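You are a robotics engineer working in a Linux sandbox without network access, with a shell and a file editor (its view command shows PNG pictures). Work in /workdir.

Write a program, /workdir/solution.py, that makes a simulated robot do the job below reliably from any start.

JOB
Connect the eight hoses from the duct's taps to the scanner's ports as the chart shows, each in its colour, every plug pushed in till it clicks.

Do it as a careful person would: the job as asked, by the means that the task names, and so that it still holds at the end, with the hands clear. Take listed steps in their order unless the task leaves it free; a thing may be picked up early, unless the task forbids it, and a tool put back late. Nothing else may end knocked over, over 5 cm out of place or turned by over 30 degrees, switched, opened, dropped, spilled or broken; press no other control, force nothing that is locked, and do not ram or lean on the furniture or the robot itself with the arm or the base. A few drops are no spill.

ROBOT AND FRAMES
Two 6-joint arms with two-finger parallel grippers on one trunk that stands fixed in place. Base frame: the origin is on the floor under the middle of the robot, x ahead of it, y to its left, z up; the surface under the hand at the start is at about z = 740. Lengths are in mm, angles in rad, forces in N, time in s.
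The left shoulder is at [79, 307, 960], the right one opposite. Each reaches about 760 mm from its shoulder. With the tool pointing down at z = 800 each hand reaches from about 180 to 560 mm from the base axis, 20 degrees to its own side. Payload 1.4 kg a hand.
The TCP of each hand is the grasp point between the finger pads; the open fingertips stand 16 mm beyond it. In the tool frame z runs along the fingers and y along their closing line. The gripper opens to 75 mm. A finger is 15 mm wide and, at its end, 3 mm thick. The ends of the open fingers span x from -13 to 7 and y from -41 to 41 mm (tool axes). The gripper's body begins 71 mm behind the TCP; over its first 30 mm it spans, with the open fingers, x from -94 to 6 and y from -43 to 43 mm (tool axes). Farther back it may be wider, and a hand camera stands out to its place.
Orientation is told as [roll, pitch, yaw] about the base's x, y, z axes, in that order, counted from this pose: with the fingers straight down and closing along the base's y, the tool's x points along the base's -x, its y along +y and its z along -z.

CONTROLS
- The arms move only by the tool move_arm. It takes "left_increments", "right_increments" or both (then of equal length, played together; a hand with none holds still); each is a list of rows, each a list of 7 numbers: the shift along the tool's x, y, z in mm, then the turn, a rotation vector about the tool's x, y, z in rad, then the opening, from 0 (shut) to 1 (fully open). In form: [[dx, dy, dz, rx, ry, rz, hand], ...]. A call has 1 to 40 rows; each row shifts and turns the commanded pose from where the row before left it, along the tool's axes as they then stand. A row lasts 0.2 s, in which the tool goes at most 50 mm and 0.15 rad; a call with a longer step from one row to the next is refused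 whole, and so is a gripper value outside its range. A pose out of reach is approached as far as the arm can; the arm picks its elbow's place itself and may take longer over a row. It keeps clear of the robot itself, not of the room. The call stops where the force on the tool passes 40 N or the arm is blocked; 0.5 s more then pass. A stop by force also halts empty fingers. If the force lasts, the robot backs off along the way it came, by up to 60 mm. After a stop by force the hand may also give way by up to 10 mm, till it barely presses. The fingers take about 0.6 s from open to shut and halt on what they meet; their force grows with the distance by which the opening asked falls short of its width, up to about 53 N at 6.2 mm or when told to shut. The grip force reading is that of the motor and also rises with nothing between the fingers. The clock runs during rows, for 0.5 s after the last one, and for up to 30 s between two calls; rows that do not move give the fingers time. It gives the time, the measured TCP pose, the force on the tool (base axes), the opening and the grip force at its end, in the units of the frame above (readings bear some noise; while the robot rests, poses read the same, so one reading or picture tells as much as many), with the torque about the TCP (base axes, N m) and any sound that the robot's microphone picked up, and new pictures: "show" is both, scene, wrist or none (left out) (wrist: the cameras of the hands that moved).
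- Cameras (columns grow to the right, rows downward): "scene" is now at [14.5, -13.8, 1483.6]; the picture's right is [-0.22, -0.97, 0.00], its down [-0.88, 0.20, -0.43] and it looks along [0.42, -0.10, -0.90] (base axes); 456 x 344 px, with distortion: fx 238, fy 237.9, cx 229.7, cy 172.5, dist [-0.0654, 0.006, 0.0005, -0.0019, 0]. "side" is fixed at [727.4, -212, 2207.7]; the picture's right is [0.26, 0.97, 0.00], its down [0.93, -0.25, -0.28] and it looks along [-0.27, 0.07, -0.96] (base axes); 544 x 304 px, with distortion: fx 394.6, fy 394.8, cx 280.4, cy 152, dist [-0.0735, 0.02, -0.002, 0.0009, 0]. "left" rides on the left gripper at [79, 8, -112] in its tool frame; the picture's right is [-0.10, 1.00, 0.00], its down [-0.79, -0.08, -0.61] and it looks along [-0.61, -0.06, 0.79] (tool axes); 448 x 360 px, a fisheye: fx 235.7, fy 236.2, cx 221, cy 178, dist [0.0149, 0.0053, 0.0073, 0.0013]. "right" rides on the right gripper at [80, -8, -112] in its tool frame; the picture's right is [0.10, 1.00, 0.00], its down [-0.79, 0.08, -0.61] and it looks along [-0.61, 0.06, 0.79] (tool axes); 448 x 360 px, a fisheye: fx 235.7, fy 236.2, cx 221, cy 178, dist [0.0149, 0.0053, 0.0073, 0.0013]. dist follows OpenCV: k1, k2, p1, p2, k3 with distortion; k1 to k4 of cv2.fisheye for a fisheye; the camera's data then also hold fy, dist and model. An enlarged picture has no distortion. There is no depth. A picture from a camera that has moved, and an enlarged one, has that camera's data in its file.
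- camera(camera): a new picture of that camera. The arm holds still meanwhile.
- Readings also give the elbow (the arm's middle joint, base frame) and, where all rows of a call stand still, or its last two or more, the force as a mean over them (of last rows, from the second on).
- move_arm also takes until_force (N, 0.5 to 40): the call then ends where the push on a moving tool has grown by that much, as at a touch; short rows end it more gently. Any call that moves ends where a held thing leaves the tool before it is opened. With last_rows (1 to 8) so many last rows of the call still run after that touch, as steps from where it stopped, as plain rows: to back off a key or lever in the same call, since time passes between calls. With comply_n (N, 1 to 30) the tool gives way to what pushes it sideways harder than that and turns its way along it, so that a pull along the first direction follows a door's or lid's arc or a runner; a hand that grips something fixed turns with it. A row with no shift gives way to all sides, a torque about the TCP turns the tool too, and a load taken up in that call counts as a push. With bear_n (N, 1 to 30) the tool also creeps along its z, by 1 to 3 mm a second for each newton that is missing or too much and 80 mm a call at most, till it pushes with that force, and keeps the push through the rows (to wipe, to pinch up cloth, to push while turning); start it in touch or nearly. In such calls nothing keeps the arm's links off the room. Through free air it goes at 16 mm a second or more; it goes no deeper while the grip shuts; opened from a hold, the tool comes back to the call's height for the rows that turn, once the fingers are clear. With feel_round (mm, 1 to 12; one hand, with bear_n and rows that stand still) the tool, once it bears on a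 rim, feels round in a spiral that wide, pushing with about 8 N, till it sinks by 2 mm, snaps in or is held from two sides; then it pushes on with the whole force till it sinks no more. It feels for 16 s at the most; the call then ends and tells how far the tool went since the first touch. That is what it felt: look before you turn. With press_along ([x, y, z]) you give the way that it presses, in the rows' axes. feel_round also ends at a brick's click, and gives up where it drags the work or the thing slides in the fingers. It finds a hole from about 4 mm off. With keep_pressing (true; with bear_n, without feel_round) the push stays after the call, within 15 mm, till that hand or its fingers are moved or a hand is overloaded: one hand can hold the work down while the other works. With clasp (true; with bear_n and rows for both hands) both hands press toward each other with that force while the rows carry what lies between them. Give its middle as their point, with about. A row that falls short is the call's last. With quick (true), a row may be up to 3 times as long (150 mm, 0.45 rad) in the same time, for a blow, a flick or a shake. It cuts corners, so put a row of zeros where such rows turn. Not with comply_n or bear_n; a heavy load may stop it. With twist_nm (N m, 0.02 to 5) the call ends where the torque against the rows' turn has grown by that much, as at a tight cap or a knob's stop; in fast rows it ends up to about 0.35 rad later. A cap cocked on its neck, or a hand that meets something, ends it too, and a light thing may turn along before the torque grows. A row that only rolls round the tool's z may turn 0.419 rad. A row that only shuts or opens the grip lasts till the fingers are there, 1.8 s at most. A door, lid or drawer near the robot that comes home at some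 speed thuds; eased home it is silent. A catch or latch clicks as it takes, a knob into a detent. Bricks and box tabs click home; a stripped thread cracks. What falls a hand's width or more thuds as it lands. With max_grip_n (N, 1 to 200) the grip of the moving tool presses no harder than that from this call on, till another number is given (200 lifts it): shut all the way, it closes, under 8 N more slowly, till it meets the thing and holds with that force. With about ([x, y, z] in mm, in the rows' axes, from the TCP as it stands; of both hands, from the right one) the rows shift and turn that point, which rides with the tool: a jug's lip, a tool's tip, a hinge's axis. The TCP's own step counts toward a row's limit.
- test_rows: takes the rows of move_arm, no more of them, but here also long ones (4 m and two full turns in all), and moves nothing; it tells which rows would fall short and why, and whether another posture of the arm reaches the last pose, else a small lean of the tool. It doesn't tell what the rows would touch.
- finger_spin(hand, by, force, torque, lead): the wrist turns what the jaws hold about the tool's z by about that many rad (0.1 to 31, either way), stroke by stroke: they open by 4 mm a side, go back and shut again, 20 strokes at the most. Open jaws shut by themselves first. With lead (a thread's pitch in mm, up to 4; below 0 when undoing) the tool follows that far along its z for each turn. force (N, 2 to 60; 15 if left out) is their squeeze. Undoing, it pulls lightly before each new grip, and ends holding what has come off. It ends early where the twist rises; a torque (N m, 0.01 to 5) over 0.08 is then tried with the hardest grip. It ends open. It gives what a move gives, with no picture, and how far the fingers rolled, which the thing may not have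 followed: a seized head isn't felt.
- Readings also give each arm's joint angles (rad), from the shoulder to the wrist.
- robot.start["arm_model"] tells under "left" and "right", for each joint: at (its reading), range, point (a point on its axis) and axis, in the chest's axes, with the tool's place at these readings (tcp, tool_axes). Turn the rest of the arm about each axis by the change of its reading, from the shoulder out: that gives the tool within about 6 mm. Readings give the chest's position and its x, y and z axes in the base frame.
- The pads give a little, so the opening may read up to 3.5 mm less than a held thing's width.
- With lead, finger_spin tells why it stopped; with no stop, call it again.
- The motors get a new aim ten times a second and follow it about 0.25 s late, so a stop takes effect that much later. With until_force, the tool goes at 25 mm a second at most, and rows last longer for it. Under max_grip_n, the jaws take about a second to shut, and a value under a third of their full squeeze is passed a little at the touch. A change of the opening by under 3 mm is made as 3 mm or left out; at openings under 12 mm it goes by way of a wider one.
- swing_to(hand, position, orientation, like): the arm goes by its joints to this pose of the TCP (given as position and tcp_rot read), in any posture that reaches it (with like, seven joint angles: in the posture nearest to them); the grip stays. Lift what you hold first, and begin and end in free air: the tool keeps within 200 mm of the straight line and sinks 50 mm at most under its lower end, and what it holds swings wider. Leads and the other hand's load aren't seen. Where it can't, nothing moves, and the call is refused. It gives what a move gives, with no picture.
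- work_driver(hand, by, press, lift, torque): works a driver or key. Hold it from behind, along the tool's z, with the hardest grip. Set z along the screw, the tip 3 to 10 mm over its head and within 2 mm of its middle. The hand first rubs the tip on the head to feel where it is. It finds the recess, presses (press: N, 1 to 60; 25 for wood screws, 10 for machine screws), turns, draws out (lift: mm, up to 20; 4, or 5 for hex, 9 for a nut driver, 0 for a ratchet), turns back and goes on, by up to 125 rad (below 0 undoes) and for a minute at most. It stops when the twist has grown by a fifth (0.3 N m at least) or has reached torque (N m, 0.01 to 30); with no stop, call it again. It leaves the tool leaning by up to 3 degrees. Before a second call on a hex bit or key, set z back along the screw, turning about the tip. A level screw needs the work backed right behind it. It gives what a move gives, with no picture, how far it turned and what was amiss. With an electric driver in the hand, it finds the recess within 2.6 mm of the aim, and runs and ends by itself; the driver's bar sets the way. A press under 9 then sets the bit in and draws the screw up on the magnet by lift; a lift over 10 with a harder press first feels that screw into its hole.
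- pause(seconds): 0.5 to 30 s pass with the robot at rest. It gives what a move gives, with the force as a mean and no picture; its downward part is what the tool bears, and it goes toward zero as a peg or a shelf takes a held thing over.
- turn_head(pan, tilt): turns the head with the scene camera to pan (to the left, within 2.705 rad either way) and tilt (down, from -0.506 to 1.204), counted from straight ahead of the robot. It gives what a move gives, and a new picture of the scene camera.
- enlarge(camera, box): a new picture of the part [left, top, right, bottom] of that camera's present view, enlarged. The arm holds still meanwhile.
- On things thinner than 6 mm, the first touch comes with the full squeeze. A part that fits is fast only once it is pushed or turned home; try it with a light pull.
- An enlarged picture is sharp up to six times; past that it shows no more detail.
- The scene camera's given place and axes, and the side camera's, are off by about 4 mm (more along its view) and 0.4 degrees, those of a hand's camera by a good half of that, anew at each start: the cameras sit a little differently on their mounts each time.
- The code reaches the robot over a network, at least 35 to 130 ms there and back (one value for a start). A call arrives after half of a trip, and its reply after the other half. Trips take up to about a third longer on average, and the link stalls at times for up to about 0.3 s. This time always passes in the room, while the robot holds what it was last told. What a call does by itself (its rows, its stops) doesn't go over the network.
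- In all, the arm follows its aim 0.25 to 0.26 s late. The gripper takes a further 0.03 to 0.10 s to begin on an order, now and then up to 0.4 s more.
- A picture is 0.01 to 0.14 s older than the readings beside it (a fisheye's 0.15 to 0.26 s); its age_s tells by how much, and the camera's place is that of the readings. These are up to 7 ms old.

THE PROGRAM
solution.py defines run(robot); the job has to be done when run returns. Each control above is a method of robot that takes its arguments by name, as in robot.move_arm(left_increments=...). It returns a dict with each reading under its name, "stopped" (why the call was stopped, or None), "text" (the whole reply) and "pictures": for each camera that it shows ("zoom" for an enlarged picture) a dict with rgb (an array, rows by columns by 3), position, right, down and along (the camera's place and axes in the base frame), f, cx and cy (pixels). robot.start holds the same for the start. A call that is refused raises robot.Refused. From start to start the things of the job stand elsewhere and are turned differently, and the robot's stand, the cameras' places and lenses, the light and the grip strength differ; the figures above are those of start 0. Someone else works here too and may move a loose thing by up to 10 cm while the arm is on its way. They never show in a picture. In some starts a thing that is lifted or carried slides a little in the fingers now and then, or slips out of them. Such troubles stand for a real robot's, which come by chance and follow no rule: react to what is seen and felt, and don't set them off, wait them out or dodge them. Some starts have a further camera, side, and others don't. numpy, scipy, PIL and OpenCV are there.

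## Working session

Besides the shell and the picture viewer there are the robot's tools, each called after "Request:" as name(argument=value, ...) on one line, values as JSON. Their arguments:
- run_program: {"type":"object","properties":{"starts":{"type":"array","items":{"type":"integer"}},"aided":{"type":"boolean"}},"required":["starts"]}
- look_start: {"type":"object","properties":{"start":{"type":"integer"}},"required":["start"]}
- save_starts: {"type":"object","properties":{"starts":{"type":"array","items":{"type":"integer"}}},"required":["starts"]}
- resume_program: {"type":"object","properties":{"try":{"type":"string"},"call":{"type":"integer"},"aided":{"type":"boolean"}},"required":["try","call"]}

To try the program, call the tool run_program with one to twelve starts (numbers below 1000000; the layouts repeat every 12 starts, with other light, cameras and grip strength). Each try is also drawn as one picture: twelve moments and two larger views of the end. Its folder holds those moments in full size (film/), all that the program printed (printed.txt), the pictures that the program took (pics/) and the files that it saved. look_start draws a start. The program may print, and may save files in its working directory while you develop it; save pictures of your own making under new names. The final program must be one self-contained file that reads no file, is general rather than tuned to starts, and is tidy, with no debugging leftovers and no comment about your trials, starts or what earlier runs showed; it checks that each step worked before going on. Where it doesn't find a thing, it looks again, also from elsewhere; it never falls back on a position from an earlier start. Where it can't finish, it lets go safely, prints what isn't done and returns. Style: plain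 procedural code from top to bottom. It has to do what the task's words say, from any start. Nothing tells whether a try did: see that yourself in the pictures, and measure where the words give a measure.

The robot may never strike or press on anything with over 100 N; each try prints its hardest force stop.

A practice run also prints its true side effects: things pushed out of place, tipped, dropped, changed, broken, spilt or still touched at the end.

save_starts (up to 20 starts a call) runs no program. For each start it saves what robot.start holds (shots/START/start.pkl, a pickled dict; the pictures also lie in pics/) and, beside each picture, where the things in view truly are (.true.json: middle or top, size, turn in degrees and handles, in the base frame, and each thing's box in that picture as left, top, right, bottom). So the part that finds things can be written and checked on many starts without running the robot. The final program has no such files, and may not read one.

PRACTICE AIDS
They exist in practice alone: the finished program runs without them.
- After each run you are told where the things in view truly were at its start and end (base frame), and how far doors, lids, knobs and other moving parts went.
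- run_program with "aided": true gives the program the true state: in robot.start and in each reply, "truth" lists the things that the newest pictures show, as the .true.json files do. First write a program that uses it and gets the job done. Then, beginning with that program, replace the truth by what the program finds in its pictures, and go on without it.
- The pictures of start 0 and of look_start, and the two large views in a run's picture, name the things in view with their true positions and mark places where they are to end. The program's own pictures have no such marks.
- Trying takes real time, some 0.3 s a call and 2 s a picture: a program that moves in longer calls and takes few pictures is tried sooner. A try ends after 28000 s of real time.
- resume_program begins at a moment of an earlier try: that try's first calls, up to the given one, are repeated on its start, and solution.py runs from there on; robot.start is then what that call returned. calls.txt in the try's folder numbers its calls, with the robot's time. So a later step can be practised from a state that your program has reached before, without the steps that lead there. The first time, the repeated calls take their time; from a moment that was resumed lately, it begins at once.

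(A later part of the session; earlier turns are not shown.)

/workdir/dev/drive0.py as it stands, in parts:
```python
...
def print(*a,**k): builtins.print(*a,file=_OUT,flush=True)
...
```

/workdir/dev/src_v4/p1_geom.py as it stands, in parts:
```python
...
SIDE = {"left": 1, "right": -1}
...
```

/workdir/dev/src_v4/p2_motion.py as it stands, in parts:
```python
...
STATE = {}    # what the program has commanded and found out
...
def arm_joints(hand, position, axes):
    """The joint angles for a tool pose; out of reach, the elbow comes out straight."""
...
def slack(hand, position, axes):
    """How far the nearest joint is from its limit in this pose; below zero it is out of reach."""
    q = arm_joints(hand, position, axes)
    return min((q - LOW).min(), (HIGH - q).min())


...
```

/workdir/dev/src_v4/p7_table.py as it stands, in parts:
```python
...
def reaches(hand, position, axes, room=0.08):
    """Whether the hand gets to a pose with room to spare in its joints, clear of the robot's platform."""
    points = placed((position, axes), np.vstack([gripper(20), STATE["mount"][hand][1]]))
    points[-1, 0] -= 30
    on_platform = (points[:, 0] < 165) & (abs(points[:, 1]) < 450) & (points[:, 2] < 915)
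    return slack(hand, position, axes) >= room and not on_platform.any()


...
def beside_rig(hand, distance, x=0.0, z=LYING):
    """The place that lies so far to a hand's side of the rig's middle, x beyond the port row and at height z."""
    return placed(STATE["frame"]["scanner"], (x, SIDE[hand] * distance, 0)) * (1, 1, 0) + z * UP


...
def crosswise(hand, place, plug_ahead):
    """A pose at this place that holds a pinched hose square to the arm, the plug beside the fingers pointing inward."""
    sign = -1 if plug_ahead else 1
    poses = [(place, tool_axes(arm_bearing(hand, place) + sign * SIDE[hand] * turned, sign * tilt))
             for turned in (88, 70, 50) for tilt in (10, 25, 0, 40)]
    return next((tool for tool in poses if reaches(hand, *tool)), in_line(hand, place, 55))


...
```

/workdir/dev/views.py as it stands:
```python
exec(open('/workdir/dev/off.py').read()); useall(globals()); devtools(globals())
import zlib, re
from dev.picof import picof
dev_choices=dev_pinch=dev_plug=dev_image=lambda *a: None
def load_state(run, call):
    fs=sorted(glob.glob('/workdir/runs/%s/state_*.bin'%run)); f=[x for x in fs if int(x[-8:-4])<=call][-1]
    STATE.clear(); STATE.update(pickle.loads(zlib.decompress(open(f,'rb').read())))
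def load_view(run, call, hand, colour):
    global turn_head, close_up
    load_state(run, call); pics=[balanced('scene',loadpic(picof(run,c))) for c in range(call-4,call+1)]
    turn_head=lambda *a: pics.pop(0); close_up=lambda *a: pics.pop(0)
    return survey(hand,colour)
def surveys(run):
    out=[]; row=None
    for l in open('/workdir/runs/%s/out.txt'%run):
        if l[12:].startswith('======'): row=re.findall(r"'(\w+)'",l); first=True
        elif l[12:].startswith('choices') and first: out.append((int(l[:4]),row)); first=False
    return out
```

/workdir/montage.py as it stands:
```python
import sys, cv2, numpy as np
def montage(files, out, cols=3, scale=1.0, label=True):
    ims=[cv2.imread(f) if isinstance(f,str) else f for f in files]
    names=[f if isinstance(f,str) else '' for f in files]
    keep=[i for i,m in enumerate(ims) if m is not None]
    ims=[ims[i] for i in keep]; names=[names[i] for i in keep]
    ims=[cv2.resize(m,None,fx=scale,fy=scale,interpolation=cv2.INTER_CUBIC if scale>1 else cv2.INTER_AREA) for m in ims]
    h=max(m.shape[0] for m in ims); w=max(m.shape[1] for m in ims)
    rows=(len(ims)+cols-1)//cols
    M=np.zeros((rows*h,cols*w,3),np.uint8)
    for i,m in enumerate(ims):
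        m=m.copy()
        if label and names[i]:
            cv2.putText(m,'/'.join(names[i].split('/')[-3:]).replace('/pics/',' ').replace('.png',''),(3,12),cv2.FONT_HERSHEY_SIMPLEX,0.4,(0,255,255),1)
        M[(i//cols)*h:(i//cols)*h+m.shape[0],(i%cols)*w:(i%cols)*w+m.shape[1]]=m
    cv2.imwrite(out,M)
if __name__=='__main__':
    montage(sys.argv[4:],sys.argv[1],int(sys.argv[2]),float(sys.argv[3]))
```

```bash
cd /workdir; python3 dev/sum.py runs/054_start49 runs/054_start53 | cut -c1-420
```

```text
## runs/054_start49
13 D2: Slllh Hhhh <poor grip 0.98>h Hhhh LOST(54)h H-6hhh f0.93/0.48 D+ 2+ D@28 2@28
113 C5: S !125[the plug is not where it was seen]
126 C5: Sl !139[the plug is not where it was seen]
140 C5: S P(4.0) (161 thud) Sllllll <shallow grip> Slllh Hhhh f0.62/0.2 C+ 5+ (264 force) C@28 5@28
272 B1: S P(3.6) Slllh Hhhhh f0.82/0.59 B+ !368[hole 1 is not in view]
377 B1:h Hhhh f0.42/0.55 B+ !425[hole 1 is not in view]
434 B1:h Hhhhh H-6hh H-15hhh !471[an arm was held up] !479[an arm was held up]
483 B1:h Hhhhh H-6hh H-15hhh <not settled> !518[an arm was held up] <not settled>
527 B1:h Hhhhh H-6hh H-15hhh f0.45/0.51 B+ !593[the hand is held back] !602[a place is out of reach] !604[a place is out of reach] !606[a place is out of reach] !610[a place is out of reach] !612[a place is out of reach] !616[a place is out of reach] !618[a place is out of reach] !620[a place is out of reach]
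620 A3: S (628 thud) P(0.0) !639[the hose is not where it was seen]
640 A3: S P(0.0) P(2.3) Slllh Hhhhh f0.81/0.42 A+ 3+ A@28 3@28
755 E7: Sllllll (783 thud left the tool) !783[an arm was held up] LOST(783)
785 E7: Slllh Hhhhhh f0.22/0.63 E+ 7+ E@28 (862 force) 7@28
865 F4: Slllh Hhhhh f0.65/0.6 F+ 4+ F@28 4@28
941 G8: Slllh Hhhhh f0.53/0.53 G+ 8+ G@28 8@28
1017 H6: S P(3.2) Slllh Hhhhhhh f0.31/0.61 H+ 6+ H@28 (1120 force) 6@28
1123 B1: S S !1137[no red hose can be taken]
1138 B1: S S !1148[no red hose can be taken]
1149 B1: S S !1159[no red hose can be taken]
1160 B1: S S !1170[no red hose can be taken]
1171 B1: S S !1181[no red hose can be taken]
1182 B1: S S !1192[no red hose can be taken]
1193 B1: S S !1203[no red hose can be taken]
1204 B1: S S !1214[no red hose can be taken]
1215 B1: S S !1225[no red hose can be taken]
1226 B1: S S !1236[no red hose can be taken]
1237 B1: S S !1247[no red hose can be taken]
## runs/054_start53
13 D2: Slllh Hhhhh f0.71/0.43 D+ 2+ D@28 2@34
88 C5: Slllh Hhhh f0.65/0.15 C+ 5+ C@28 5@34
167 B1: Slllh Hhhhhh LOST(205)h Hhhhhhhhh H-6hhh f0.5/0.67 B+ !276[the hand is held back]
285 B1:h Hhhhh LOST(298)h Hhhhh LOST(313)h H-6hhh f0.5/0.55 B+ !356[the hand is held back]
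365 B1:h Hhhhhhhhh H-6hhh f0.54/0.56 B+ !433[the hand is held back]
447 B1: Sllllh Hhhhhh LOST(487)h Hhhhhh LOST(505)h H-6hhh f0.78/0.49 B+ 1+ B@28 <tilted 22 58.1 [-0.4 -1.3  0.4]> 1@40s
571 A3: S P(3.5) Slllh Hhhh f0.45/0.21 A+ 3+ A@28 3@28
674 E7: Sllllll !700[the fingers do not get down to the plug]
701 E7: Sllllll !726[the fingers do not get down to the plug]
727 E7: S P(3.8) Slllll (773 thud left the tool) !773[an arm was held up] LOST(773)
775 E7: S P(0.0) P(0.0) P(3.2) S P(3.2) S P(3.8) S P(4.1) Slllll <shallow grip> Slllh Hhhhhhh f0.5/0.61 E+ 7+ E@28 7@28
991 F4: S P(3.5) Slllllh Hhhh f0.36/1.07h Hhh H-6hh H-15h Hhhh H72hhh H24hh !1112[the hanging plug does not come between the fingers]
1116 F4:h Hhhh H-6hh H-15h Hhhh H72hhh H24hh !1174[the hanging plug does not come between the fingers]
1178 F4:h Hhhh H-6hh H-15h Hhhh H72hhhh H24hhh !1240[the hanging plug does not come between the fingers]
1249 F4: S P(3.2) Slllll <shallow grip> !1296[a place is out of reach] !1298[a place is out of reach] !1302[a place is out of reach] !1304[a place is out of reach] !1308[a place is out of reach] !1310[a place is out of reach] !1312[a place is out of reach] !1316[a place is out of reach] !1318[a place is out of reach] !1322[a place is out of reach] !1324[a place is out of reach]
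1324 G8: S (1332 thud) !1334[the hose is not where it was seen]
1335 G8: S !1346[the plug is not where it was seen]
1347 G8: S P(3.5) Sllllll !1395[the fingers do not get down to the plug]
1396 G8: Sllllll <shallow grip> !1424[a place is out of reach] !1426[a place is out of reach] !1428[a place is out of reach] !1432[a place is out of reach] !1434[a place is out of reach] !1436[a place is out of reach] !1440[a place is out of reach] !1442[a place is out of reach] !1446[a place is out of reach] !1448[a place is out of reach] !1450[a place is out of reach]
1450 H6: S (1459 thud) !1461[the hose is not where it was seen]
1462 H6: S (1479 force) P(26.1) Slllh Hhhhh f0.33/0.49 H- H+ 6+ H@28 6@28
1577 F4: S S P(0.0) P(0.0) P(0.0) !1618[the fingers did not close on the hose]
1620 F4: S S P(3.2) S Slllh Hhhhhhhhh H-6hh H-15h Hhhh f1.03/0.86h Hhhh f0.18/0.85 F+ 4+ F@28 4@28
1785 G8: S S !1799[no blue hose can be taken]
1800 G8: S S !1810[no blue hose can be taken]
1811 G8: S S !1821[no blue hose can be taken]
1822 G8: S S !1832[no blue hose can be taken]
1833 G8: S S !1843[no blue hose can be taken]
1844 G8: S S !1854[no blue hose can be taken]
1855 G8: S S !1865[no blue hose can be taken]
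1866 G8: S S !1876[no blue hose can be taken]
1877 G8: S S !1887[no blue hose can be taken]
1888 G8: S S !1898[no blue hose can be taken]
1899 G8: S S !1909[no blue hose can be taken]
```

```bash
cd /workdir; awk '$1>=560 && $1<=640' runs/054_start49/out.txt | cut -c1-230; cat src/p3_rig.py
```

```text
 560  912.5 held r [ 372.   38. 1062.] pin 8.7 y 0.6 dep 8.9 th 58.0 side 0.5 roll -28 mis 0.08 q 0.90 w 13.1
 563  920.0 held l [ 433.   97. 1045.] pin 5.2 y 0.0 dep 10.2 th 53.1 side 0.3 roll -11 mis 0.10 q 0.88 w 14.8
 564  920.0 held r [ 368.  -95. 1044.] pin 9.4 y 1.1 dep 8.8 th 58.1 side -0.4 roll -29 mis 0.04 q 0.90 w 13.0
 564  920.0 faults [np.float64(0.45), np.float64(0.51)]
 564  920.0 checkpoint
 567  928.4 held l [560.  -9. 914.] pin 5.2 y 0.0 dep 10.6 th 53.6 side 0.5 roll -11 mis 0.09 q 0.87 w 14.8
 568  928.4 find l B s 0.95 ahead -5.5 left -0.0 h 56.4 view 1.2 1.4 lean 3.7 off [ 10.1   2.2 -15.7] [1.  4.  1.5]
 570  932.8   track left 0.844
 570  932.8 watch l B s 0.90 ahead -4.8 left 0.7 h 16.7 view -1.7 0.6 lean 0.6 held [18.8  0.  27.2]
 572  934.2   track left 0.865
 572  934.2 watch l B s 0.85 ahead 2.6 left -0.7 h 7.8 view 4.2 0.5 lean 1.0 held [18.4  0.1 27.2]
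 574  935.7   track left 0.85
 574  935.7 watch l B s 0.82 ahead -1.3 left -0.2 h 4.3 view -0.4 -0.3 lean 0.8 held [18.6 -0.3 27.1]
 574  935.7 TRY l B ahead -1.3 left -0.2 h 4.3 skew -14 cam 49
 575  937.4    slide 2.0 [-1.6 -0.8 -1.6]
 576  938.1    slide 3.5 [-1.5 -0.4 -1.7]
 577  938.9    slide 5.0 [-0.9 -0.7 -1.6]
 578  939.7    slide 6.5 [ 0.2 -0.2 -1.5]
 579  940.6    slide 8.0 [ 2.7 -0.8 -4.2]
 581  942.2   track left 0.807
 581  942.2 watch l B s 0.85 ahead 2.1 left -0.9 h -3.6 view 1.5 -0.6 lean 1.6 held [18.6 -0.2 27. ]
 581  942.2 ENTER left B 0 3.13 True
 582  942.2 held r [406.  37. 846.] pin 8.9 y 0.9 dep 9.2 th 57.9 side 0.5 roll 29 mis 0.04 q 0.88 w 13.0
 583  942.2 find r 1 s 0.65 ahead -4.7 left 3.8 h 48.9 view 9.4 -5.3 lean 14.1 off [12.9 32.3 -7.5] [ 3.2 14.  25.2]
 585  948.0   track right 0.832
 585  948.0 watch r 1 s 0.47 ahead -2.9 left -0.1 h 21.3 view 3.8 -4.5 lean 1.4 held [23.8  0.8 26. ]
 586  949.7   move r [399.  25. 813.] err [5.5 2.8 9.8] [ 1.3 -1.2 -0. ] sag [ 4 14  3  2  1  1] F [-0.2, -0.7, 3.7]
 587  949.7   track right 0.827
 587  949.7 watch r 1 s 0.47 ahead 6.3 left 0.2 h 16.8 view 11.3 -5.2 lean 2.3 held [24.2  0.7 25.7]
 588  951.4   move r [396.  23. 814.] err [6.2 6.5 7.8] [ 1.3 -1.7 -0. ] sag [ 4 16 13 28  4  2] F [0.9, 0.0, 3.6]
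 589  951.4   track right 0.883
 589  951.4 watch r 1 s 0.46 ahead 7.5 left 0.7 h 16.4 view 12.4 -4.9 lean 1.7 held [23.3  0.8 26.8]
 590  953.1   move r [394.  23. 815.] err [6.8 5.3 7.9] [ 1.3 -1.8 -0.2] sag [ 3 19 17 30  7  2] F [2.5, 0.1, 2.4]
 591  953.1   track right 0.865
 591  953.1 watch r 1 s 0.45 ahead 5.0 left 1.2 h 15.5 view 10.0 -3.4 lean 2.0 held [23.9  0.6 26.3]
 592  954.6   move r [394.  24. 815.] err [6.1 4.1 6.8] [ 1.3 -1.6 -0. ] sag [ 5 22 19 30  6  2] F [1.7, -0.2, 4.1]
 593  954.6   track right 0.873
 593  954.6 watch r 1 s 0.45 ahead 4.1 left 1.0 h 15.5 view 9.1 -3.5 lean 2.1 held [24.1  0.6 26. ]
 593  954.6 TROUBLE the hand is held back
 594  958.3   move r [ 400.   28. 1040.] err [ -7.2  -6.  -26.1] [-3.1  3.8  0.2] sag [5 0 4 5 6 2] F [-0.5, -1.0, 0.4]
 595  959.0   swung left [-0.  3. -5.  2. -1. -1.]
 596  959.8   swung right [ 1. -2.  1. -2.  1. -1.]
 602  977.6   swung right [-4.  4. -7.  3.  0.  1.]
 602  977.6 TROUBLE a place is out of reach
 604  979.8   swung left [ 1.  1. -2.  1. -1. -1.]
 604  979.8 TROUBLE a place is out of reach
 606  981.7   swung left [ 0.  0. -1.  0.  0.  0.]
 606  981.7 TROUBLE a place is out of reach
 608  983.7   swung left [0. 0. 0. 0. 0. 0.]
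 610  985.6   swung right [ 1.  4. -4.  3.  0. -6.]
 610  985.6 TROUBLE a place is out of reach
 612  987.7   swung left [-0. -0.  1. -1.  0. -2.]
 612  987.7 TROUBLE a place is out of reach
 614  989.7   swung left [0. 0. 0. 0. 0. 0.]
 616  991.6   swung right [ 0.  5.  2.  3. -3.  4.]
 616  991.6 TROUBLE a place is out of reach
 618  993.5   swung left [0. 0. 0. 0. 0. 0.]
 618  993.5 TROUBLE a place is out of reach
 620  995.5   swung left [0. 0. 0. 0. 0. 0.]
 620  995.5 TROUBLE a place is out of reach
 620  995.5 ====== ('A', '3', 'red')
 620  995.5 checkpoint
 622 1004.5   swung left [  0.  -2.   7. -11.  -2.   4.]
 627 1005.6 choices 
 627 1005.6 hose at [668. 255. 747.] 405 46 2.975
 627 1005.6 spot (455, 20) 1
 628 1005.6   !! move_arm ['heard: thud, thud, thud']
 628 1012.2   move l [661. 248. 865.] err [ -4.9  -1.8 -13.2] [ 0.4  2.4 -0.4] sag [  3 -30  30 -30   2   1] F [6.5, -1.5, -0.1]
 629 1013.5   move l [661. 248. 805.] err [ 3.3 -0.1 14.3] [-0.5 -2.2  0.2] sag [ 2  1  0 -6  2  1] F [-3.6, 0.3, -0.4]
 633 1017.9   feel 9.3 [-1.2  0.4 -2.2] 735.2
 635 1019.0 pinched 0.0 [ -8.28   5.48 -12.22] elbow 0.609
 639 1023.8 TROUBLE the hose is not where it was seen
 640 1026.0   move l [656. 252. 900.] err [ -2.7   1.2 -16. ] [ 0.4  2.  -0. ] sag [  0 -26   2 -12   0   1] F [5.4, -1.6, -0.6]
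 640 1026.0 ====== ('A', '3', 'red')
 640 1026.0 checkpoint

# ---------------------------------------------------------------- the rig and the chart

def tint(rgb, colour):
    """How strongly each pixel has a hose colour, whatever its brightness: 0 for grey, about 0.6 for a plug."""
    r, g, b = np.moveaxis(rgb.astype(np.float32), -1, 0)
    if colour == "red":
        return (r - g - abs(g - b)) / (r + g + 20)
    return (np.minimum(b - r, 2.5 * (b - g))) / (b + r + 20)


def whiteness(rgb):
    return rgb.min(axis=2).astype(np.float32)


def spot_rig(pic):
    """The rig's frame in a plain head picture: a red and a blue block behind a dark box. None if it isn't there."""
    layers = [(np.clip(tint(pic["rgb"], colour) / 0.4, 0, 1), colour) for colour in ("red", "blue")]
    layers.append((np.clip(1.6 - 1.6 * pic["rgb"].max(axis=2) / np.percentile(pic["rgb"].max(axis=2), 70), 0, 1),
                   "scanner"))
    best = (0.0, None)
    for yaw in range(-21, 22, 3):
        axes = turn(UP * np.radians(yaw))
        origins = placed((UP * TABLE, axes), grid((120, 620, -440, 440), 4, 0))
        score = 1.0
        for layer, plate in layers:
            names, (x0, x1, y0, y1) = PLATES[plate]
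            middle = axes @ [(x0 + x1) / 2, (y0 + y1) / 2, HOLES[names[0]][2]]
            top = sample(layer, project(pic, origins + middle))
            size = np.array([y1 - y0, x1 - x0], int) // 4
            inner, outer = cv2.blur(top, tuple(size)), cv2.blur(top, tuple(size + 12))
            rim = (outer * np.prod(size + 12) - inner * np.prod(size)) / (np.prod(size + 12) - np.prod(size))
            score = score * np.maximum(inner - rim, 0)
        if score.max() > best[0]:
            best = (score.max(), (origins.reshape(-1, 3)[score.argmax()], axes))
    log("rig score", best[0], best[1] and best[1][0])  # DEV
    return best[1] if best[0] > 0.02 else None


def head_view(points, rows, columns):
    """What the head camera sees at a grid of points, pieced together from so many enlarged pictures."""
    strips = []
    for strip in np.array_split(points, rows):
        tiles = []
        for tile in np.array_split(strip, columns, axis=1):
            pic = close_up("scene", tile[::len(tile) - 1, ::tile.shape[1] - 1])
            tiles.append(sample(pic["rgb"], project(pic, tile)))
        strips.append(np.hstack(tiles))
    return np.vstack(strips)


def peak(score):
    """Row and column of the highest score, to a fraction of a pixel, and that score."""
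    r, c = np.unravel_index(score[1:-1, 1:-1].argmax(), np.subtract(score.shape, 2))
    lines = score[r:r + 3, c + 1], score[r + 1, c:c + 3]
    fraction = [np.clip((b - a) / max(4 * m - 2 * a - 2 * b, 1e-9), -1, 1) for a, m, b in lines]
    return np.add((r + 1, c + 1), fraction), score[r + 1, c + 1]


def study_plate(rig, plate):
    """Finds a plate's holes in enlarged pictures; returns the frame that fits them and the plate's look."""
    names, bounds = PLATES[plate]
    holes = np.array([HOLES[name] for name in names])
    area = np.add(bounds, (-18, 18, -18, 18))
    white = whiteness(head_view(placed(rig, grid(area, 0.5, holes[0, 2])), 1, len(names) // 4))
    radius = np.linalg.norm(grid((-7, 7, -7, 7), 0.5, 0), axis=2)
    ring = blur(np.select([radius < 3.2, radius < 4.1], [0.0, 1.0], 0.4).astype(np.float32), 1.0)
    score = np.pad(cv2.matchTemplate(white, ring, cv2.TM_CCOEFF_NORMED), 14)
    cells = ((holes[:, :2] - area[::2]) * 2).astype(int)
    spread = cv2.dilate(score, disc(7))
    cells += peak(sum(spread[r - 32:r + 33, c - 32:c + 33] for r, c in cells))[0].astype(int) - 32
    cells = np.clip(cells, 8, np.subtract(score.shape, 9))
    peaks = [peak(score[r - 8:r + 9, c - 8:c + 9]) for r, c in cells]
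    log(plate, "holes", np.round([p[1] for p in peaks], 2))  # DEV
    if min(p[1] for p in peaks) < 0.3:
        raise Trouble(f"the holes of the {plate} plate are not all in view")
    found = (cells - 8 + [p[0] for p in peaks]) / 2 + area[::2]
    known, seen = holes[:, :2] @ [1, 1j], found @ [1, 1j]
    factor, offset = np.polyfit(known, seen, 1)
    log("   fit", abs(factor), np.degrees(np.angle(factor)), np.round(abs(factor * known + offset - seen), 2))  # DEV
    where = grid(bounds, 0.5, 0)[..., :2] @ [1, 1j] * factor + offset - area[::2] @ [1, 1j]
    look = sample(white, 2 * np.stack([where.imag, where.real], -1))
    axes = rig[1] @ turn(UP * np.angle(factor))
    middle = placed(rig, [*found.mean(0), holes[0, 2]])
    return (middle - axes @ holes.mean(0), axes), look


def glyphs(white, heights):
    """The white signs of such heights (pixels) in an upright picture: (row, column, shape) of each."""
    white = np.clip(white, 0, 255).astype(np.uint8)
    mask = cv2.threshold(white, 0, 1, cv2.THRESH_OTSU)[1]
    _, labels, boxes, _ = cv2.connectedComponentsWithStats(mask, connectivity=4)
    signs = []
    for label, (x, y, w, h, size) in enumerate(boxes):
        if label and heights[0] <= h <= heights[1] and 0.2 * h < w < 1.4 * h and size > 0.25 * w * h:
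            shape = blur(cv2.resize((labels[y:y + h, x:x + w] == label).astype(np.float32), (24, 24)), 1.2).ravel()
            signs.append((y + h / 2, x + w / 2, unit(shape - shape.mean() + 1e-6)))
    return signs


def read_chart(rig):
    """The chart's rows as (tap, port, colour); its signs are compared with those printed beside the holes."""
    known = {}
    for plate, (names, bounds) in PLATES.items():
        for name in names:
            row, column = ((HOLES[name][:2] - bounds[::2]) * 2).astype(int)
            signs = glyphs(STATE["look"][plate][2:row - 10, max(column - 32, 2):column + 30][::-1, ::-1], (16, 70))
            if not signs:
                raise Trouble(f"the sign of hole {name} is not in view")
            known[name] = min(signs, key=lambda sign: abs(sign[1] - 30))[2]
    board = placed((np.array([288.0, 0, 40]), turn([0, np.radians(-69), 0])), grid((20, 290, -220, 220), 1, 0))
    rgb = head_view(placed(rig, board), 1, 1)[::-1, ::-1]
    letters, digits = [], []
    for row, column, shape in glyphs(whiteness(rgb), (24, 48)):
        tile = rgb[max(int(row) - 18, 0):int(row) + 18, max(int(column) - 20, 0):int(column) + 20]
        shares = {colour: (tint(tile, colour) > 0.25).mean() for colour in ("red", "blue")}
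        colour = max(shares, key=shares.get)
        (letters if shares[colour] > 0.25 else digits).append((row, column, shape, colour))
    if len(letters) != len(TAPS) or len(digits) != len(PORTS):
        raise Trouble("the chart is not wholly in view")
    taps, ports = ([list(names)[k] for k in linear_sum_assignment(
        [[-sign[2] @ known[name] for name in names] for sign in signs])[1]]
        for signs, names in ((letters, TAPS), (digits, PORTS)))
    log("chart", np.round([s[2] @ known[n] for s, n in zip(letters + digits, taps + ports)], 2))  # DEV
    apart = [[5 * abs(d[0] - l[0]) + (d[1] - l[1] if d[1] > l[1] else 9999) ** 1.1 for d in digits] for l in letters]
    return [(taps[i], ports[j], letters[i][3]) for i, j in zip(*linear_sum_assignment(apart))]


def study_rig():
    """Finds the rig, keeps the frame and look of each plate, and returns the chart's rows."""
    trouble = Trouble("the rig is not in view")
    for pan, tilt in ((0, 0.95), (0.3, 0.85), (-0.3, 0.85), (0, 1.1), (0, 0.7)):
        rig = spot_rig(turn_head(pan, tilt))
        if rig is not None:
            try:
                studied = {plate: study_plate(rig, plate) for plate in PLATES}
                STATE["frame"] = {plate: frame for plate, (frame, _) in studied.items()}
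                STATE["look"] = {plate: look for plate, (_, look) in studied.items()}
                return read_chart(STATE["frame"]["scanner"])
            except Trouble as error:
                trouble = error
    raise trouble
```

```bash
cd /workdir; cat dev/off.py | head -40; cat > dev/o23.py <<'EOF'
exec(open('/workdir/dev/views.py').read())
for run,call in (('054_start49',620),('054_start53',1324),('054_start53',1450)):
    load_state(run,call)
    print(run, STATE['free spot'], STATE['frame']['scanner'][0])
    for hand in SIDE:
        distance,x=STATE['free spot'][hand]
        for place in (beside_rig(hand, distance, x, 850), beside_rig(hand,350,x,1220), beside_rig(hand, distance-40, x, 990), beside_rig(hand,distance,x,778)):
            t=crosswise(hand,place,False)
            print(hand, place.round(), 'slack %.2f'%slack(hand,*t), arm_joints(hand,*t).round(2), reaches(hand,*t))
EOF
python3 dev/o23.py
```

```text
import sys, json, glob, pickle, os
sys.path.insert(0,'/workdir')
import numpy as np, cv2
from montage import montage
np.set_printoptions(precision=2, suppress=True, linewidth=170)
def use(*parts, ns):
    for p in parts: exec(compile(open('/workdir/src/'+p).read(),p,'exec'),ns)
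def loadpic(f):
    f=f.replace('.png','').replace('.json','')
    p=json.load(open(f+'.json')); p['rgb']=cv2.imread(f+'.png')[:,:,::-1].copy()
    for k in ('position','right','down','along'): p[k]=np.array(p[k],float)
    return p
def bgr(a): 
    a=np.clip(a,0,255).astype(np.uint8)
    return np.ascontiguousarray(a[:,:,::-1]) if a.ndim==3 else cv2.cvtColor(a,cv2.COLOR_GRAY2BGR)
def useall(ns):
    for p in sorted(glob.glob('/workdir/src/p[0-9]_*.py')): exec(compile(open(p).read(),p,'exec'),ns)
    ns['log']=lambda *a: print('   ',*[round(float(x),3) if isinstance(x,(float,np.floating)) else x for x in a]) if ns.get('SAY',True) else None
    for n in ('dev_call','dev_move','dev_keep','dev_image','dev_checkpoint','dev_plug','dev_choices'): ns[n]=lambda *a: None
def fake_close_up(ns, files):
    pics=[loadpic(f) for f in files]
    def close_up(camera, points, least=76):
        def q(p):
            u=ns['project'](p,np.reshape(points,(-1,3))); h,w=p['rgb'].shape[:2]
            return ((u[:,0]>0)&(u[:,0]<w)&(u[:,1]>0)&(u[:,1]<h)).mean()+p['f']*1e-5
        return max(pics,key=q)
    ns['close_up']=close_up
    return pics
def devtools(ns):
    s=open('/workdir/src/dev.py').read(); exec(s[s.index('def overlay'):],ns)
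054_start49 {'left': (455, 180), 'right': (420, 60)} [ 381.78 -144.86  740.  ]
left [564. 309. 850.] slack 0.18 [0.05 1.07 0.46 1.35 0.17 1.51] True
left [ 563.  204. 1220.] slack -0.15 [-0.19  0.64  0.    1.31 -0.   -0.  ] False
left [563. 269. 990.] slack 0.45 [-0.18  0.66  0.73  1.08  0.57  0.87] True
left [564. 309. 778.] slack 0.42 [0.05 1.12 0.67 1.11 0.17 1.51] True
right [ 440. -565.  850.] slack 0.38 [-0.64  0.83  0.91  1.15 -0.17 -1.5 ] True
right [ 440. -495. 1220.] slack 0.39 [-0.47  0.21  0.59  1.14  0.    0.  ] True
right [ 440. -525.  990.] slack 0.08 [-0.47  0.64  0.68  1.45 -0.42 -1.26] True
right [ 440. -565.  778.] slack 0.55 [-0.64  0.92  1.04  0.93 -0.17 -1.5 ] True
054_start53 {'left': (455, 140), 'right': (455, 200)} [ 334.09 -161.96  740.  ]
left [474. 293. 850.] slack 0.53 [0.02 0.62 1.27 1.   0.17 1.5 ] True
left [ 474.  188. 1220.] slack 0.39 [-0.26  0.22  0.58  1.14 -0.   -0.  ] True
left [474. 253. 990.] slack 0.16 [-0.18  0.51  0.89  1.37  0.42  1.26] True
left [474. 293. 778.] slack 0.55 [0.02 0.74 1.38 0.77 0.17 1.5 ] True
right [ 535. -617.  850.] slack 0.51 [-0.48  1.02  0.66  0.79 -0.56 -0.85] True
right [ 535. -512. 1220.] slack -0.15 [-0.42  0.65  0.    1.29  0.    0.  ] False
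right [ 535. -577.  990.] slack 1.14 [-0.53  0.42  1.29  0.22  0.    0.  ] True
right [ 535. -617.  778.] slack 0.63 [-0.48  1.1   0.78  0.58 -0.56 -0.85] True
054_start53 {'left': (455, 140), 'right': (455, 200)} [ 334.09 -161.96  740.  ]
left [474. 293. 850.] slack 0.53 [0.02 0.62 1.27 1.   0.17 1.5 ] True
left [ 474.  188. 1220.] slack 0.39 [-0.26  0.22  0.58  1.14 -0.   -0.  ] True
left [474. 253. 990.] slack 0.16 [-0.18  0.51  0.89  1.37  0.42  1.26] True
left [474. 293. 778.] slack 0.55 [0.02 0.74 1.38 0.77 0.17 1.5 ] True
right [ 535. -617.  850.] slack 0.51 [-0.48  1.02  0.66  0.79 -0.56 -0.85] True
right [ 535. -512. 1220.] slack -0.15 [-0.42  0.65  0.    1.29  0.    0.  ] False
right [ 535. -577.  990.] slack 1.14 [-0.53  0.42  1.29  0.22  0.    0.  ] True
right [ 535. -617.  778.] slack 0.63 [-0.48  1.1   0.78  0.58 -0.56 -0.85] True
```

```bash
cd /workdir; grep -h " find " runs/054_start49/out.txt runs/054_start53/out.txt | cut -c1-200; ls runs/054_start49/*find*.jpg runs/054_start53/*find*.jpg | tr '\n' ' '
```

```text
  75  118.2 find l D s 0.98 ahead -10.4 left -8.1 h 81.5 view -2.7 -8.0 lean 4.0 off [  7.4   3.3 -16. ] [2.  3.6 2.4]
  88  130.3 find r 2 s 0.98 ahead -24.3 left 0.7 h 52.6 view -8.3 1.1 lean 2.0 off [ 6.7  4.6 10. ] [ 1.3 -1.8 -1. ]
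 234  366.6 find l C s 0.96 ahead -7.9 left -3.3 h 56.8 view -1.0 -2.4 lean 3.6 off [ 11.3   4.7 -15.1] [1.3 3.5 1.6]
 246  377.9 find r 5 s 0.99 ahead -18.9 left 4.7 h 56.8 view 1.1 4.7 lean 1.4 off [8.8 1.6 8.3] [ 0.7 -2.  -0.6]
 337  529.6 find l B s 0.96 ahead -4.4 left 1.6 h 60.7 view 2.0 3.6 lean 4.4 off [ 10.2   2.  -17. ] [0.9 4.1 1.4]
 348  539.8 find r 1 s 0.89 ahead -30.1 left -13.4 h 68.4 view -12.8 -10.7 lean 7.1 off [12.5 20.8 -0. ] [ 4.6 -6.2 -1.7]
 353  546.6 find r 1 s 0.77 ahead -55.5 left -3.0 h 82.4 view -33.4 -2.0 lean 1.8 off [ 31.2  42.9 -14.1] [ 3.2 -3.9  0.9]
 358  553.4 find r 1 s 0.94 ahead 9.9 left 9.1 h 57.4 view 25.3 -3.4 lean 14.7 off [ 9.  24.1 -1.9] [ 8.1  9.1 16.8]
 363  560.6 find r 1 s 0.91 ahead -34.6 left 15.6 h 84.5 view -13.5 -0.5 lean 2.2 off [ 21.   34.6 -17.7] [ 9.2  8.7 13.7]
 368  567.7 find r 1 s 0.23 ahead -44.4 left 18.2 h 72.1 view -26.3 -3.7 lean 8.7 off [48.8 58.8 -6.8] [18.6  9.8  5.4]
 395  627.6 find l B s 0.96 ahead -6.0 left 1.0 h 56.2 view 0.6 2.3 lean 3.7 off [  9.9   1.5 -16.4] [0.9 3.9 1.4]
 410  640.5 find r 1 s 0.62 ahead -5.7 left 2.8 h 46.0 view 8.1 -2.3 lean 10.7 off [14.5 30.3 -7.8] [ 0.2 10.8 21.5]
 415  647.2 find r 1 s 0.90 ahead -19.6 left 10.4 h 76.8 view 0.8 -0.2 lean 7.6 off [ 18.9  30.4 -18.4] [ 5.4  5.9 12.9]
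 420  653.7 find r 1 s 0.92 ahead -19.5 left 3.3 h 73.0 view -0.1 -5.1 lean 6.2 off [ 21.9  34.  -15.8] [ 8.4 -0.2  7.1]
 425  660.4 find r 1 s 0.24 ahead -34.6 left 21.9 h 60.2 view -18.4 -5.3 lean 20.1 off [41.8 53.7  8.6] [26.1  8.7 18.2]
 568  928.4 find l B s 0.95 ahead -5.5 left -0.0 h 56.4 view 1.2 1.4 lean 3.7 off [ 10.1   2.2 -15.7] [1.  4.  1.5]
 583  942.2 find r 1 s 0.65 ahead -4.7 left 3.8 h 48.9 view 9.4 -5.3 lean 14.1 off [12.9 32.3 -7.5] [ 3.2 14.  25.2]
 715 1144.8 find l A s 0.97 ahead -6.1 left -0.7 h 60.1 view 1.4 0.5 lean 4.5 off [ 10.7   2.2 -17.2] [0.8 3.7 1.3]
 726 1155.3 find r 3 s 0.96 ahead 9.8 left 16.6 h 39.8 view 21.3 18.6 lean 2.3 off [7.  5.7 7.6] [ 1.8 -1.6 -0.5]
 830 1317.5 find r E s 0.98 ahead -12.6 left 7.8 h 58.7 view 0.7 9.5 lean 2.3 off [13.8 -2.1  2.3] [ 0.6 -1.8  0.5]
 840 1327.7 find l 7 s 0.98 ahead -9.5 left -5.5 h 52.4 view 0.5 -4.7 lean 2.3 off [ 12.8   5.1 -10.3] [2.2 2.6 1. ]
 908 1436.5 find r F s 0.96 ahead -6.0 left 1.7 h 52.8 view 1.3 1.6 lean 2.0 off [13.8 -2.7  3.8] [-0.4 -1.9 -0.3]
 918 1445.8 find l 4 s 0.92 ahead -14.2 left -2.8 h 60.5 view 1.2 -0.6 lean 4.1 off [ 12.6   1.9 -15. ] [1.2 3.6 0.3]
 984 1553.3 find r G s 0.96 ahead -5.2 left 0.4 h 59.0 view 1.5 -0.4 lean 1.6 off [13.3 -2.6  2. ] [-0.8 -1.7  0. ]
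 996 1564.2 find l 8 s 0.95 ahead -8.0 left -4.7 h 47.5 view 0.7 -4.2 lean 3.4 off [14.8  5.5 -8.9] [2.5 2.5 1.4]
1087 1711.7 find r H s 0.96 ahead -8.1 left 3.2 h 55.0 view 0.3 3.8 lean 1.4 off [15.1 -5.2  3.4] [-0.4 -1.6  0.1]
1099 1722.5 find l 6 s 0.93 ahead -13.2 left -1.4 h 61.2 view 0.6 0.4 lean 3.9 off [ 13.2   4.3 -12.5] [1.9 3.1 1. ]
  52   82.8 find l D s 0.98 ahead -2.5 left -11.5 h 61.6 view 3.8 -8.9 lean 2.2 off [5.4 9.8 0.3] [-1.7  1.1 -1.6]
  62   93.5 find r 2 s 0.98 ahead -37.8 left -10.6 h 63.9 view -18.0 -10.5 lean 1.7 off [ 7.6 19.5 -0.2] [ 1.8  1.  -1.5]
 127  207.6 find l C s 0.96 ahead -5.6 left 0.5 h 55.6 view 0.0 2.6 lean 2.0 off [ 4.4  7.  -0.8] [-2.   1.  -2.4]
 138  218.6 find r 5 s 0.99 ahead -24.8 left 3.2 h 57.0 view 1.0 1.3 lean 1.5 off [ 6.9 18.2 -3.1] [ 1.3  1.2 -1.1]
 250  409.5 find l B s 0.95 ahead -18.5 left -1.7 h 37.3 view -12.9 -2.0 lean 5.1 off [5.8 7.8 0. ] [-2.2  0.8 -2.2]
 266  424.3 find r 1 s 0.95 ahead -17.4 left -1.4 h 57.0 view 0.7 -3.6 lean 2.3 off [ 5.1 22.2  0.7] [ 2.2  1.2 -0.8]
 334  551.1 find l B s 0.95 ahead -21.8 left -1.0 h 36.5 view -16.3 -1.9 lean 5.8 off [6.4 8.5 0.2] [-2.3  0.8 -2. ]
 346  563.2 find r 1 s 0.92 ahead -24.0 left -3.6 h 70.1 view -3.7 -3.8 lean 2.2 off [ 7.9 32.4 -6. ] [ 3.3 -2.1 -3.2]
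 408  677.5 find l B s 0.94 ahead -25.2 left 0.6 h 31.8 view -20.2 -1.1 lean 6.9 off [6.4 8.  0.5] [-2.5  0.6 -2. ]
 423  691.1 find r 1 s 0.92 ahead -6.4 left 3.3 h 57.5 view 11.3 -1.0 lean 3.9 off [ 5.5 27.8 -3. ] [3.3 1.4 0.4]
 526  884.9 find l B s 0.98 ahead -5.6 left -0.8 h 55.0 view 0.1 1.7 lean 2.9 off [ 4.8  7.7 -0.6] [-2.3  1.3 -1.7]
 538  897.7 find r 1 s 0.93 ahead -8.7 left 6.5 h 54.1 view 7.7 4.8 lean 3.0 off [ 5.2 22.9 -0.3] [3.  1.5 0.2]
 633 1060.0 find l A s 0.96 ahead -4.7 left -0.8 h 58.9 view 1.5 1.2 lean 1.8 off [ 4.5  6.9 -0.7] [-1.8  0.6 -2. ]
 649 1074.8 find r 3 s 0.97 ahead -20.6 left 6.2 h 54.2 view 1.1 4.3 lean 2.0 off [ 6.9 19.  -1.7] [ 1.5  1.2 -1.6]
 959 1621.2 find r E s 0.99 ahead -9.0 left 3.8 h 59.3 view 1.3 2.5 lean 0.9 off [ 7.2 18.1 -5.9] [ 1.1  0.6 -1.2]
 971 1632.8 find l 7 s 0.99 ahead -8.2 left 1.3 h 54.6 view 4.2 2.0 lean 2.8 off [0.2 6.9 1.8] [-1.4  2.  -1.9]
1527 2554.3 find r H s 0.96 ahead -12.8 left 4.9 h 55.4 view -1.9 5.4 lean 1.5 off [10.9 16.1 -6.3] [ 1.5  0.1 -0.9]
1542 2570.2 find r H s 0.96 ahead -6.8 left 1.7 h 45.4 view 0.9 -0.2 lean 1.6 off [11.8 16.1 -6. ] [ 1.6  0.  -0.8]
1555 2582.8 find l 6 s 0.94 ahead -12.3 left -3.8 h 55.5 view -0.5 -1.0 lean 2.5 off [2.1 7.5 0.9] [-1.6  2.3 -1.7]
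1747 2891.6 find r F s 0.96 ahead -3.9 left 2.0 h 56.3 view 3.3 -2.1 lean 2.5 off [10.4 16.3 -4.5] [ 1.6  0.4 -1. ]
1762 2906.5 find l 4 s 0.94 ahead -10.7 left -0.7 h 55.2 view 3.7 1.1 lean 2.8 off [-0.5  6.8  0.6] [-1.7  2.4 -2. ]
runs/054_start49/0075_find.jpg runs/054_start49/0088_find.jpg runs/054_start49/0234_find.jpg runs/054_start49/0246_find.jpg runs/054_start49/0337_find.jpg runs/054_start49/0348_find.jpg runs/054_start49/0353_find.jpg runs/054_start49/0358_find.jpg runs/054_start49/0363_find.jpg runs/054_start49/0368_find.jpg runs/054_start49/0395_find.jpg runs/054_start49/0410_find.jpg runs/054_start49/0415_find.jpg runs/054_start49/0420_find.jpg runs/054_start49/0425_find.jpg runs/054_start49/0568_find.jpg runs/054_start49/0583_find.jpg runs/054_start49/0715_find.jpg runs/054_start49/0726_find.jpg runs/054_start49/0830_find.jpg runs/054_start49/0840_find.jpg runs/054_start49/0908_find.jpg runs/054_start49/0918_find.jpg runs/054_start49/0984_find.jpg runs/054_start49/0996_find.jpg runs/054_start49/1087_find.jpg runs/054_start49/1099_find.jpg runs/054_start53/0052_find.jpg runs/054_start53/0062_find.jpg runs/054_start53/0127_find.jpg runs/054_start53/0138_find.jpg runs/054_start53/0250_find.jpg runs/054_start53/0266_find.jpg runs/054_start53/0334_find.jpg runs/054_start53/0346_find.jpg runs/054_start53/0408_find.jpg runs/054_start53/0423_find.jpg runs/054_start53/0526_find.jpg runs/054_start53/0538_find.jpg runs/054_start53/0633_find.jpg runs/054_start53/0649_find.jpg runs/054_start53/0959_find.jpg runs/054_start53/0971_find.jpg runs/054_start53/1527_find.jpg runs/054_start53/1542_find.jpg runs/054_start53/1555_find.jpg runs/054_start53/1747_find.jpg runs/054_start53/1762_find.jpg 
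```

```bash
cd /workdir; python3 montage.py tmp/m.png 4 0.8 runs/054_start49/{0348,0353,0358,0363,0368,0410,0415,0583}_find.jpg runs/054_start53/{0266,0346,0423,0538}_find.jpg; awk '$1>=264 && $1<=278' runs/054_start53/out.txt | cut -c1-200; awk '$1>=345 && $1<=368' runs/054_start49/out.txt | cut -c1-200
```

```text
 264  424.3   track left 0.829
 264  424.3 watch l B s 0.81 ahead 0.2 left 0.2 h -3.1 view -0.5 0.0 lean 1.7 held [19.7 -0.3 28.4]
 264  424.3 ENTER left B 0 3.14 True
 265  424.3 held r [342.   5. 863.] pin 4.3 y -1.3 dep 10.8 th 59.6 side 0.6 roll 29 mis 0.06 q 0.83 w 12.8
 266  424.3 find r 1 s 0.95 ahead -17.4 left -1.4 h 57.0 view 0.7 -3.6 lean 2.3 off [ 5.1 22.2  0.7] [ 2.2  1.2 -0.8]
 267  429.3   move r [331.  -1. 829.] err [8.4 0.1 9.4] [ 1.4 -2.  -1.6] sag [12 19  9 30 30  0] F [2.3, -1.1, 3.4]
 268  429.3   track right 0.839
 268  429.3 watch r 1 s 0.95 ahead -5.3 left -6.8 h 30.6 view 6.5 -7.8 lean 3.0 held [19.5 -1.1 24.4]
 269  431.2   move r [331.  -0. 815.] err [13.2  6.7 17.7] [ 3.  -3.6 -1.5] sag [15 23 15 30 30  0] F [2.3, -1.3, 4.4]
 270  431.2   track right 0.795
 270  431.2 watch r 1 s 0.93 ahead 5.5 left -6.2 h 25.6 view 15.6 -6.6 lean 5.0 held [19.5 -1.2 23.8]
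 271  433.2   move r [331.   1. 815.] err [13.5  6.3 16.5] [ 3.1 -3.5 -1.4] sag [21 24 15 30 30  0] F [3.5, -1.5, 4.3]
 272  433.2   track right 0.869
 272  433.2 watch r 1 s 0.92 ahead 6.9 left -6.4 h 24.5 view 16.5 -6.7 lean 5.4 held [19.1 -1.3 24.3]
 273  435.2   move r [330.   1. 815.] err [14.2  8.7 17.6] [ 3.3 -3.8 -1.5] sag [22 24 24 30 30  0] F [4.1, -1.5, 3.6]
 274  435.2   track right 0.874
 274  435.2 watch r 1 s 0.93 ahead 9.2 left -5.3 h 24.8 view 18.9 -5.2 lean 5.1 held [19.  -1.4 24.8]
 275  437.1   move r [330.   1. 815.] err [12.7  6.1 16.5] [ 3.  -3.8 -1.6] sag [22 24 25 30 30  0] F [4.9, -0.6, 4.1]
 276  437.1   track right 0.868
 276  437.1 watch r 1 s 0.93 ahead 5.6 left -5.8 h 24.5 view 15.4 -5.9 lean 5.0 held [18.7 -1.5 24.6]
 276  437.1 TROUBLE the hand is held back
 277  440.9   move r [ 342.    7. 1040.] err [ -8.7  -3.2 -26.1] [-3.4  3.1  1.1] sag [21  8  7  8 23  0] F [0.1, -1.7, 0.4]
 278  441.8   swung left [ 0. -1. -1. -8.  4.  3.]
 346  539.8   track left 0.789
 346  539.8 watch l B s 0.80 ahead 2.3 left -0.6 h -3.2 view 1.7 -0.3 lean 1.0 held [16.3 -0.2 31. ]
 346  539.8 ENTER left B 0 2.866 True
 347  539.8 held r [394.   6. 873.] pin 5.9 y 0.9 dep 4.7 th 56.2 side 0.2 roll 29 mis 0.04 q 0.90 w 13.0
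 348  539.8 find r 1 s 0.89 ahead -30.1 left -13.4 h 68.4 view -12.8 -10.7 lean 7.1 off [12.5 20.8 -0. ] [ 4.6 -6.2 -1.7]
 350  544.4   track right 0.9
 350  544.4 watch r 1 s 0.12 ahead -5.8 left -1.0 h 18.6 view 1.3 -0.5 lean 1.9 held [23.3  0.7 21.6]
 352  546.6 held r [389.  18. 871.] pin 5.9 y 0.9 dep 4.8 th 56.4 side 0.5 roll 30 mis 0.04 q 0.92 w 13.0
 353  546.6 find r 1 s 0.77 ahead -55.5 left -3.0 h 82.4 view -33.4 -2.0 lean 1.8 off [ 31.2  42.9 -14.1] [ 3.2 -3.9  0.9]
 355  551.2   track right 0.883
 355  551.2 watch r 1 s -0.02 ahead -6.9 left -1.2 h 20.3 view 0.8 -1.7 lean 2.2 held [23.4  0.7 22. ]
 357  553.4 held r [409.  41. 861.] pin 6.3 y 0.9 dep 4.6 th 56.4 side 0.3 roll 30 mis 0.04 q 0.89 w 13.0
 358  553.4 find r 1 s 0.94 ahead 9.9 left 9.1 h 57.4 view 25.3 -3.4 lean 14.7 off [ 9.  24.1 -1.9] [ 8.1  9.1 16.8]
 360  558.3   track right 0.823
 360  558.3 watch r 1 s 0.43 ahead -9.4 left 2.9 h 26.0 view -0.7 -2.1 lean 1.8 held [23.6  0.7 21.5]
 362  560.6 held r [399.  24. 874.] pin 6.0 y 1.5 dep 5.0 th 56.6 side -0.8 roll -29 mis 0.07 q 0.84 w 13.0
 363  560.6 find r 1 s 0.91 ahead -34.6 left 15.6 h 84.5 view -13.5 -0.5 lean 2.2 off [ 21.   34.6 -17.7] [ 9.2  8.7 13.7]
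 364  565.4   move r [408.  24. 812.] err [10.9  6.3 18.8] [ 2.1 -3.2 -0.5] sag [ 5 12  4 22  6 -1] F [-1.3, -1.4, 2.1]
 365  565.4   track right 0.827
 365  565.4 watch r 1 s 0.21 ahead 2.7 left 3.8 h 35.9 view 13.8 -7.0 lean 2.3 held [23.8  0.6 21.3]
 367  567.7 held r [420.  34. 871.] pin 6.1 y 1.1 dep 4.5 th 56.2 side -0.3 roll -30 mis 0.07 q 0.90 w 13.0
 368  567.7 find r 1 s 0.23 ahead -44.4 left 18.2 h 72.1 view -26.3 -3.7 lean 8.7 off [48.8 58.8 -6.8] [18.6  9.8  5.4]
 368  567.7 TROUBLE hole 1 is not in view
```

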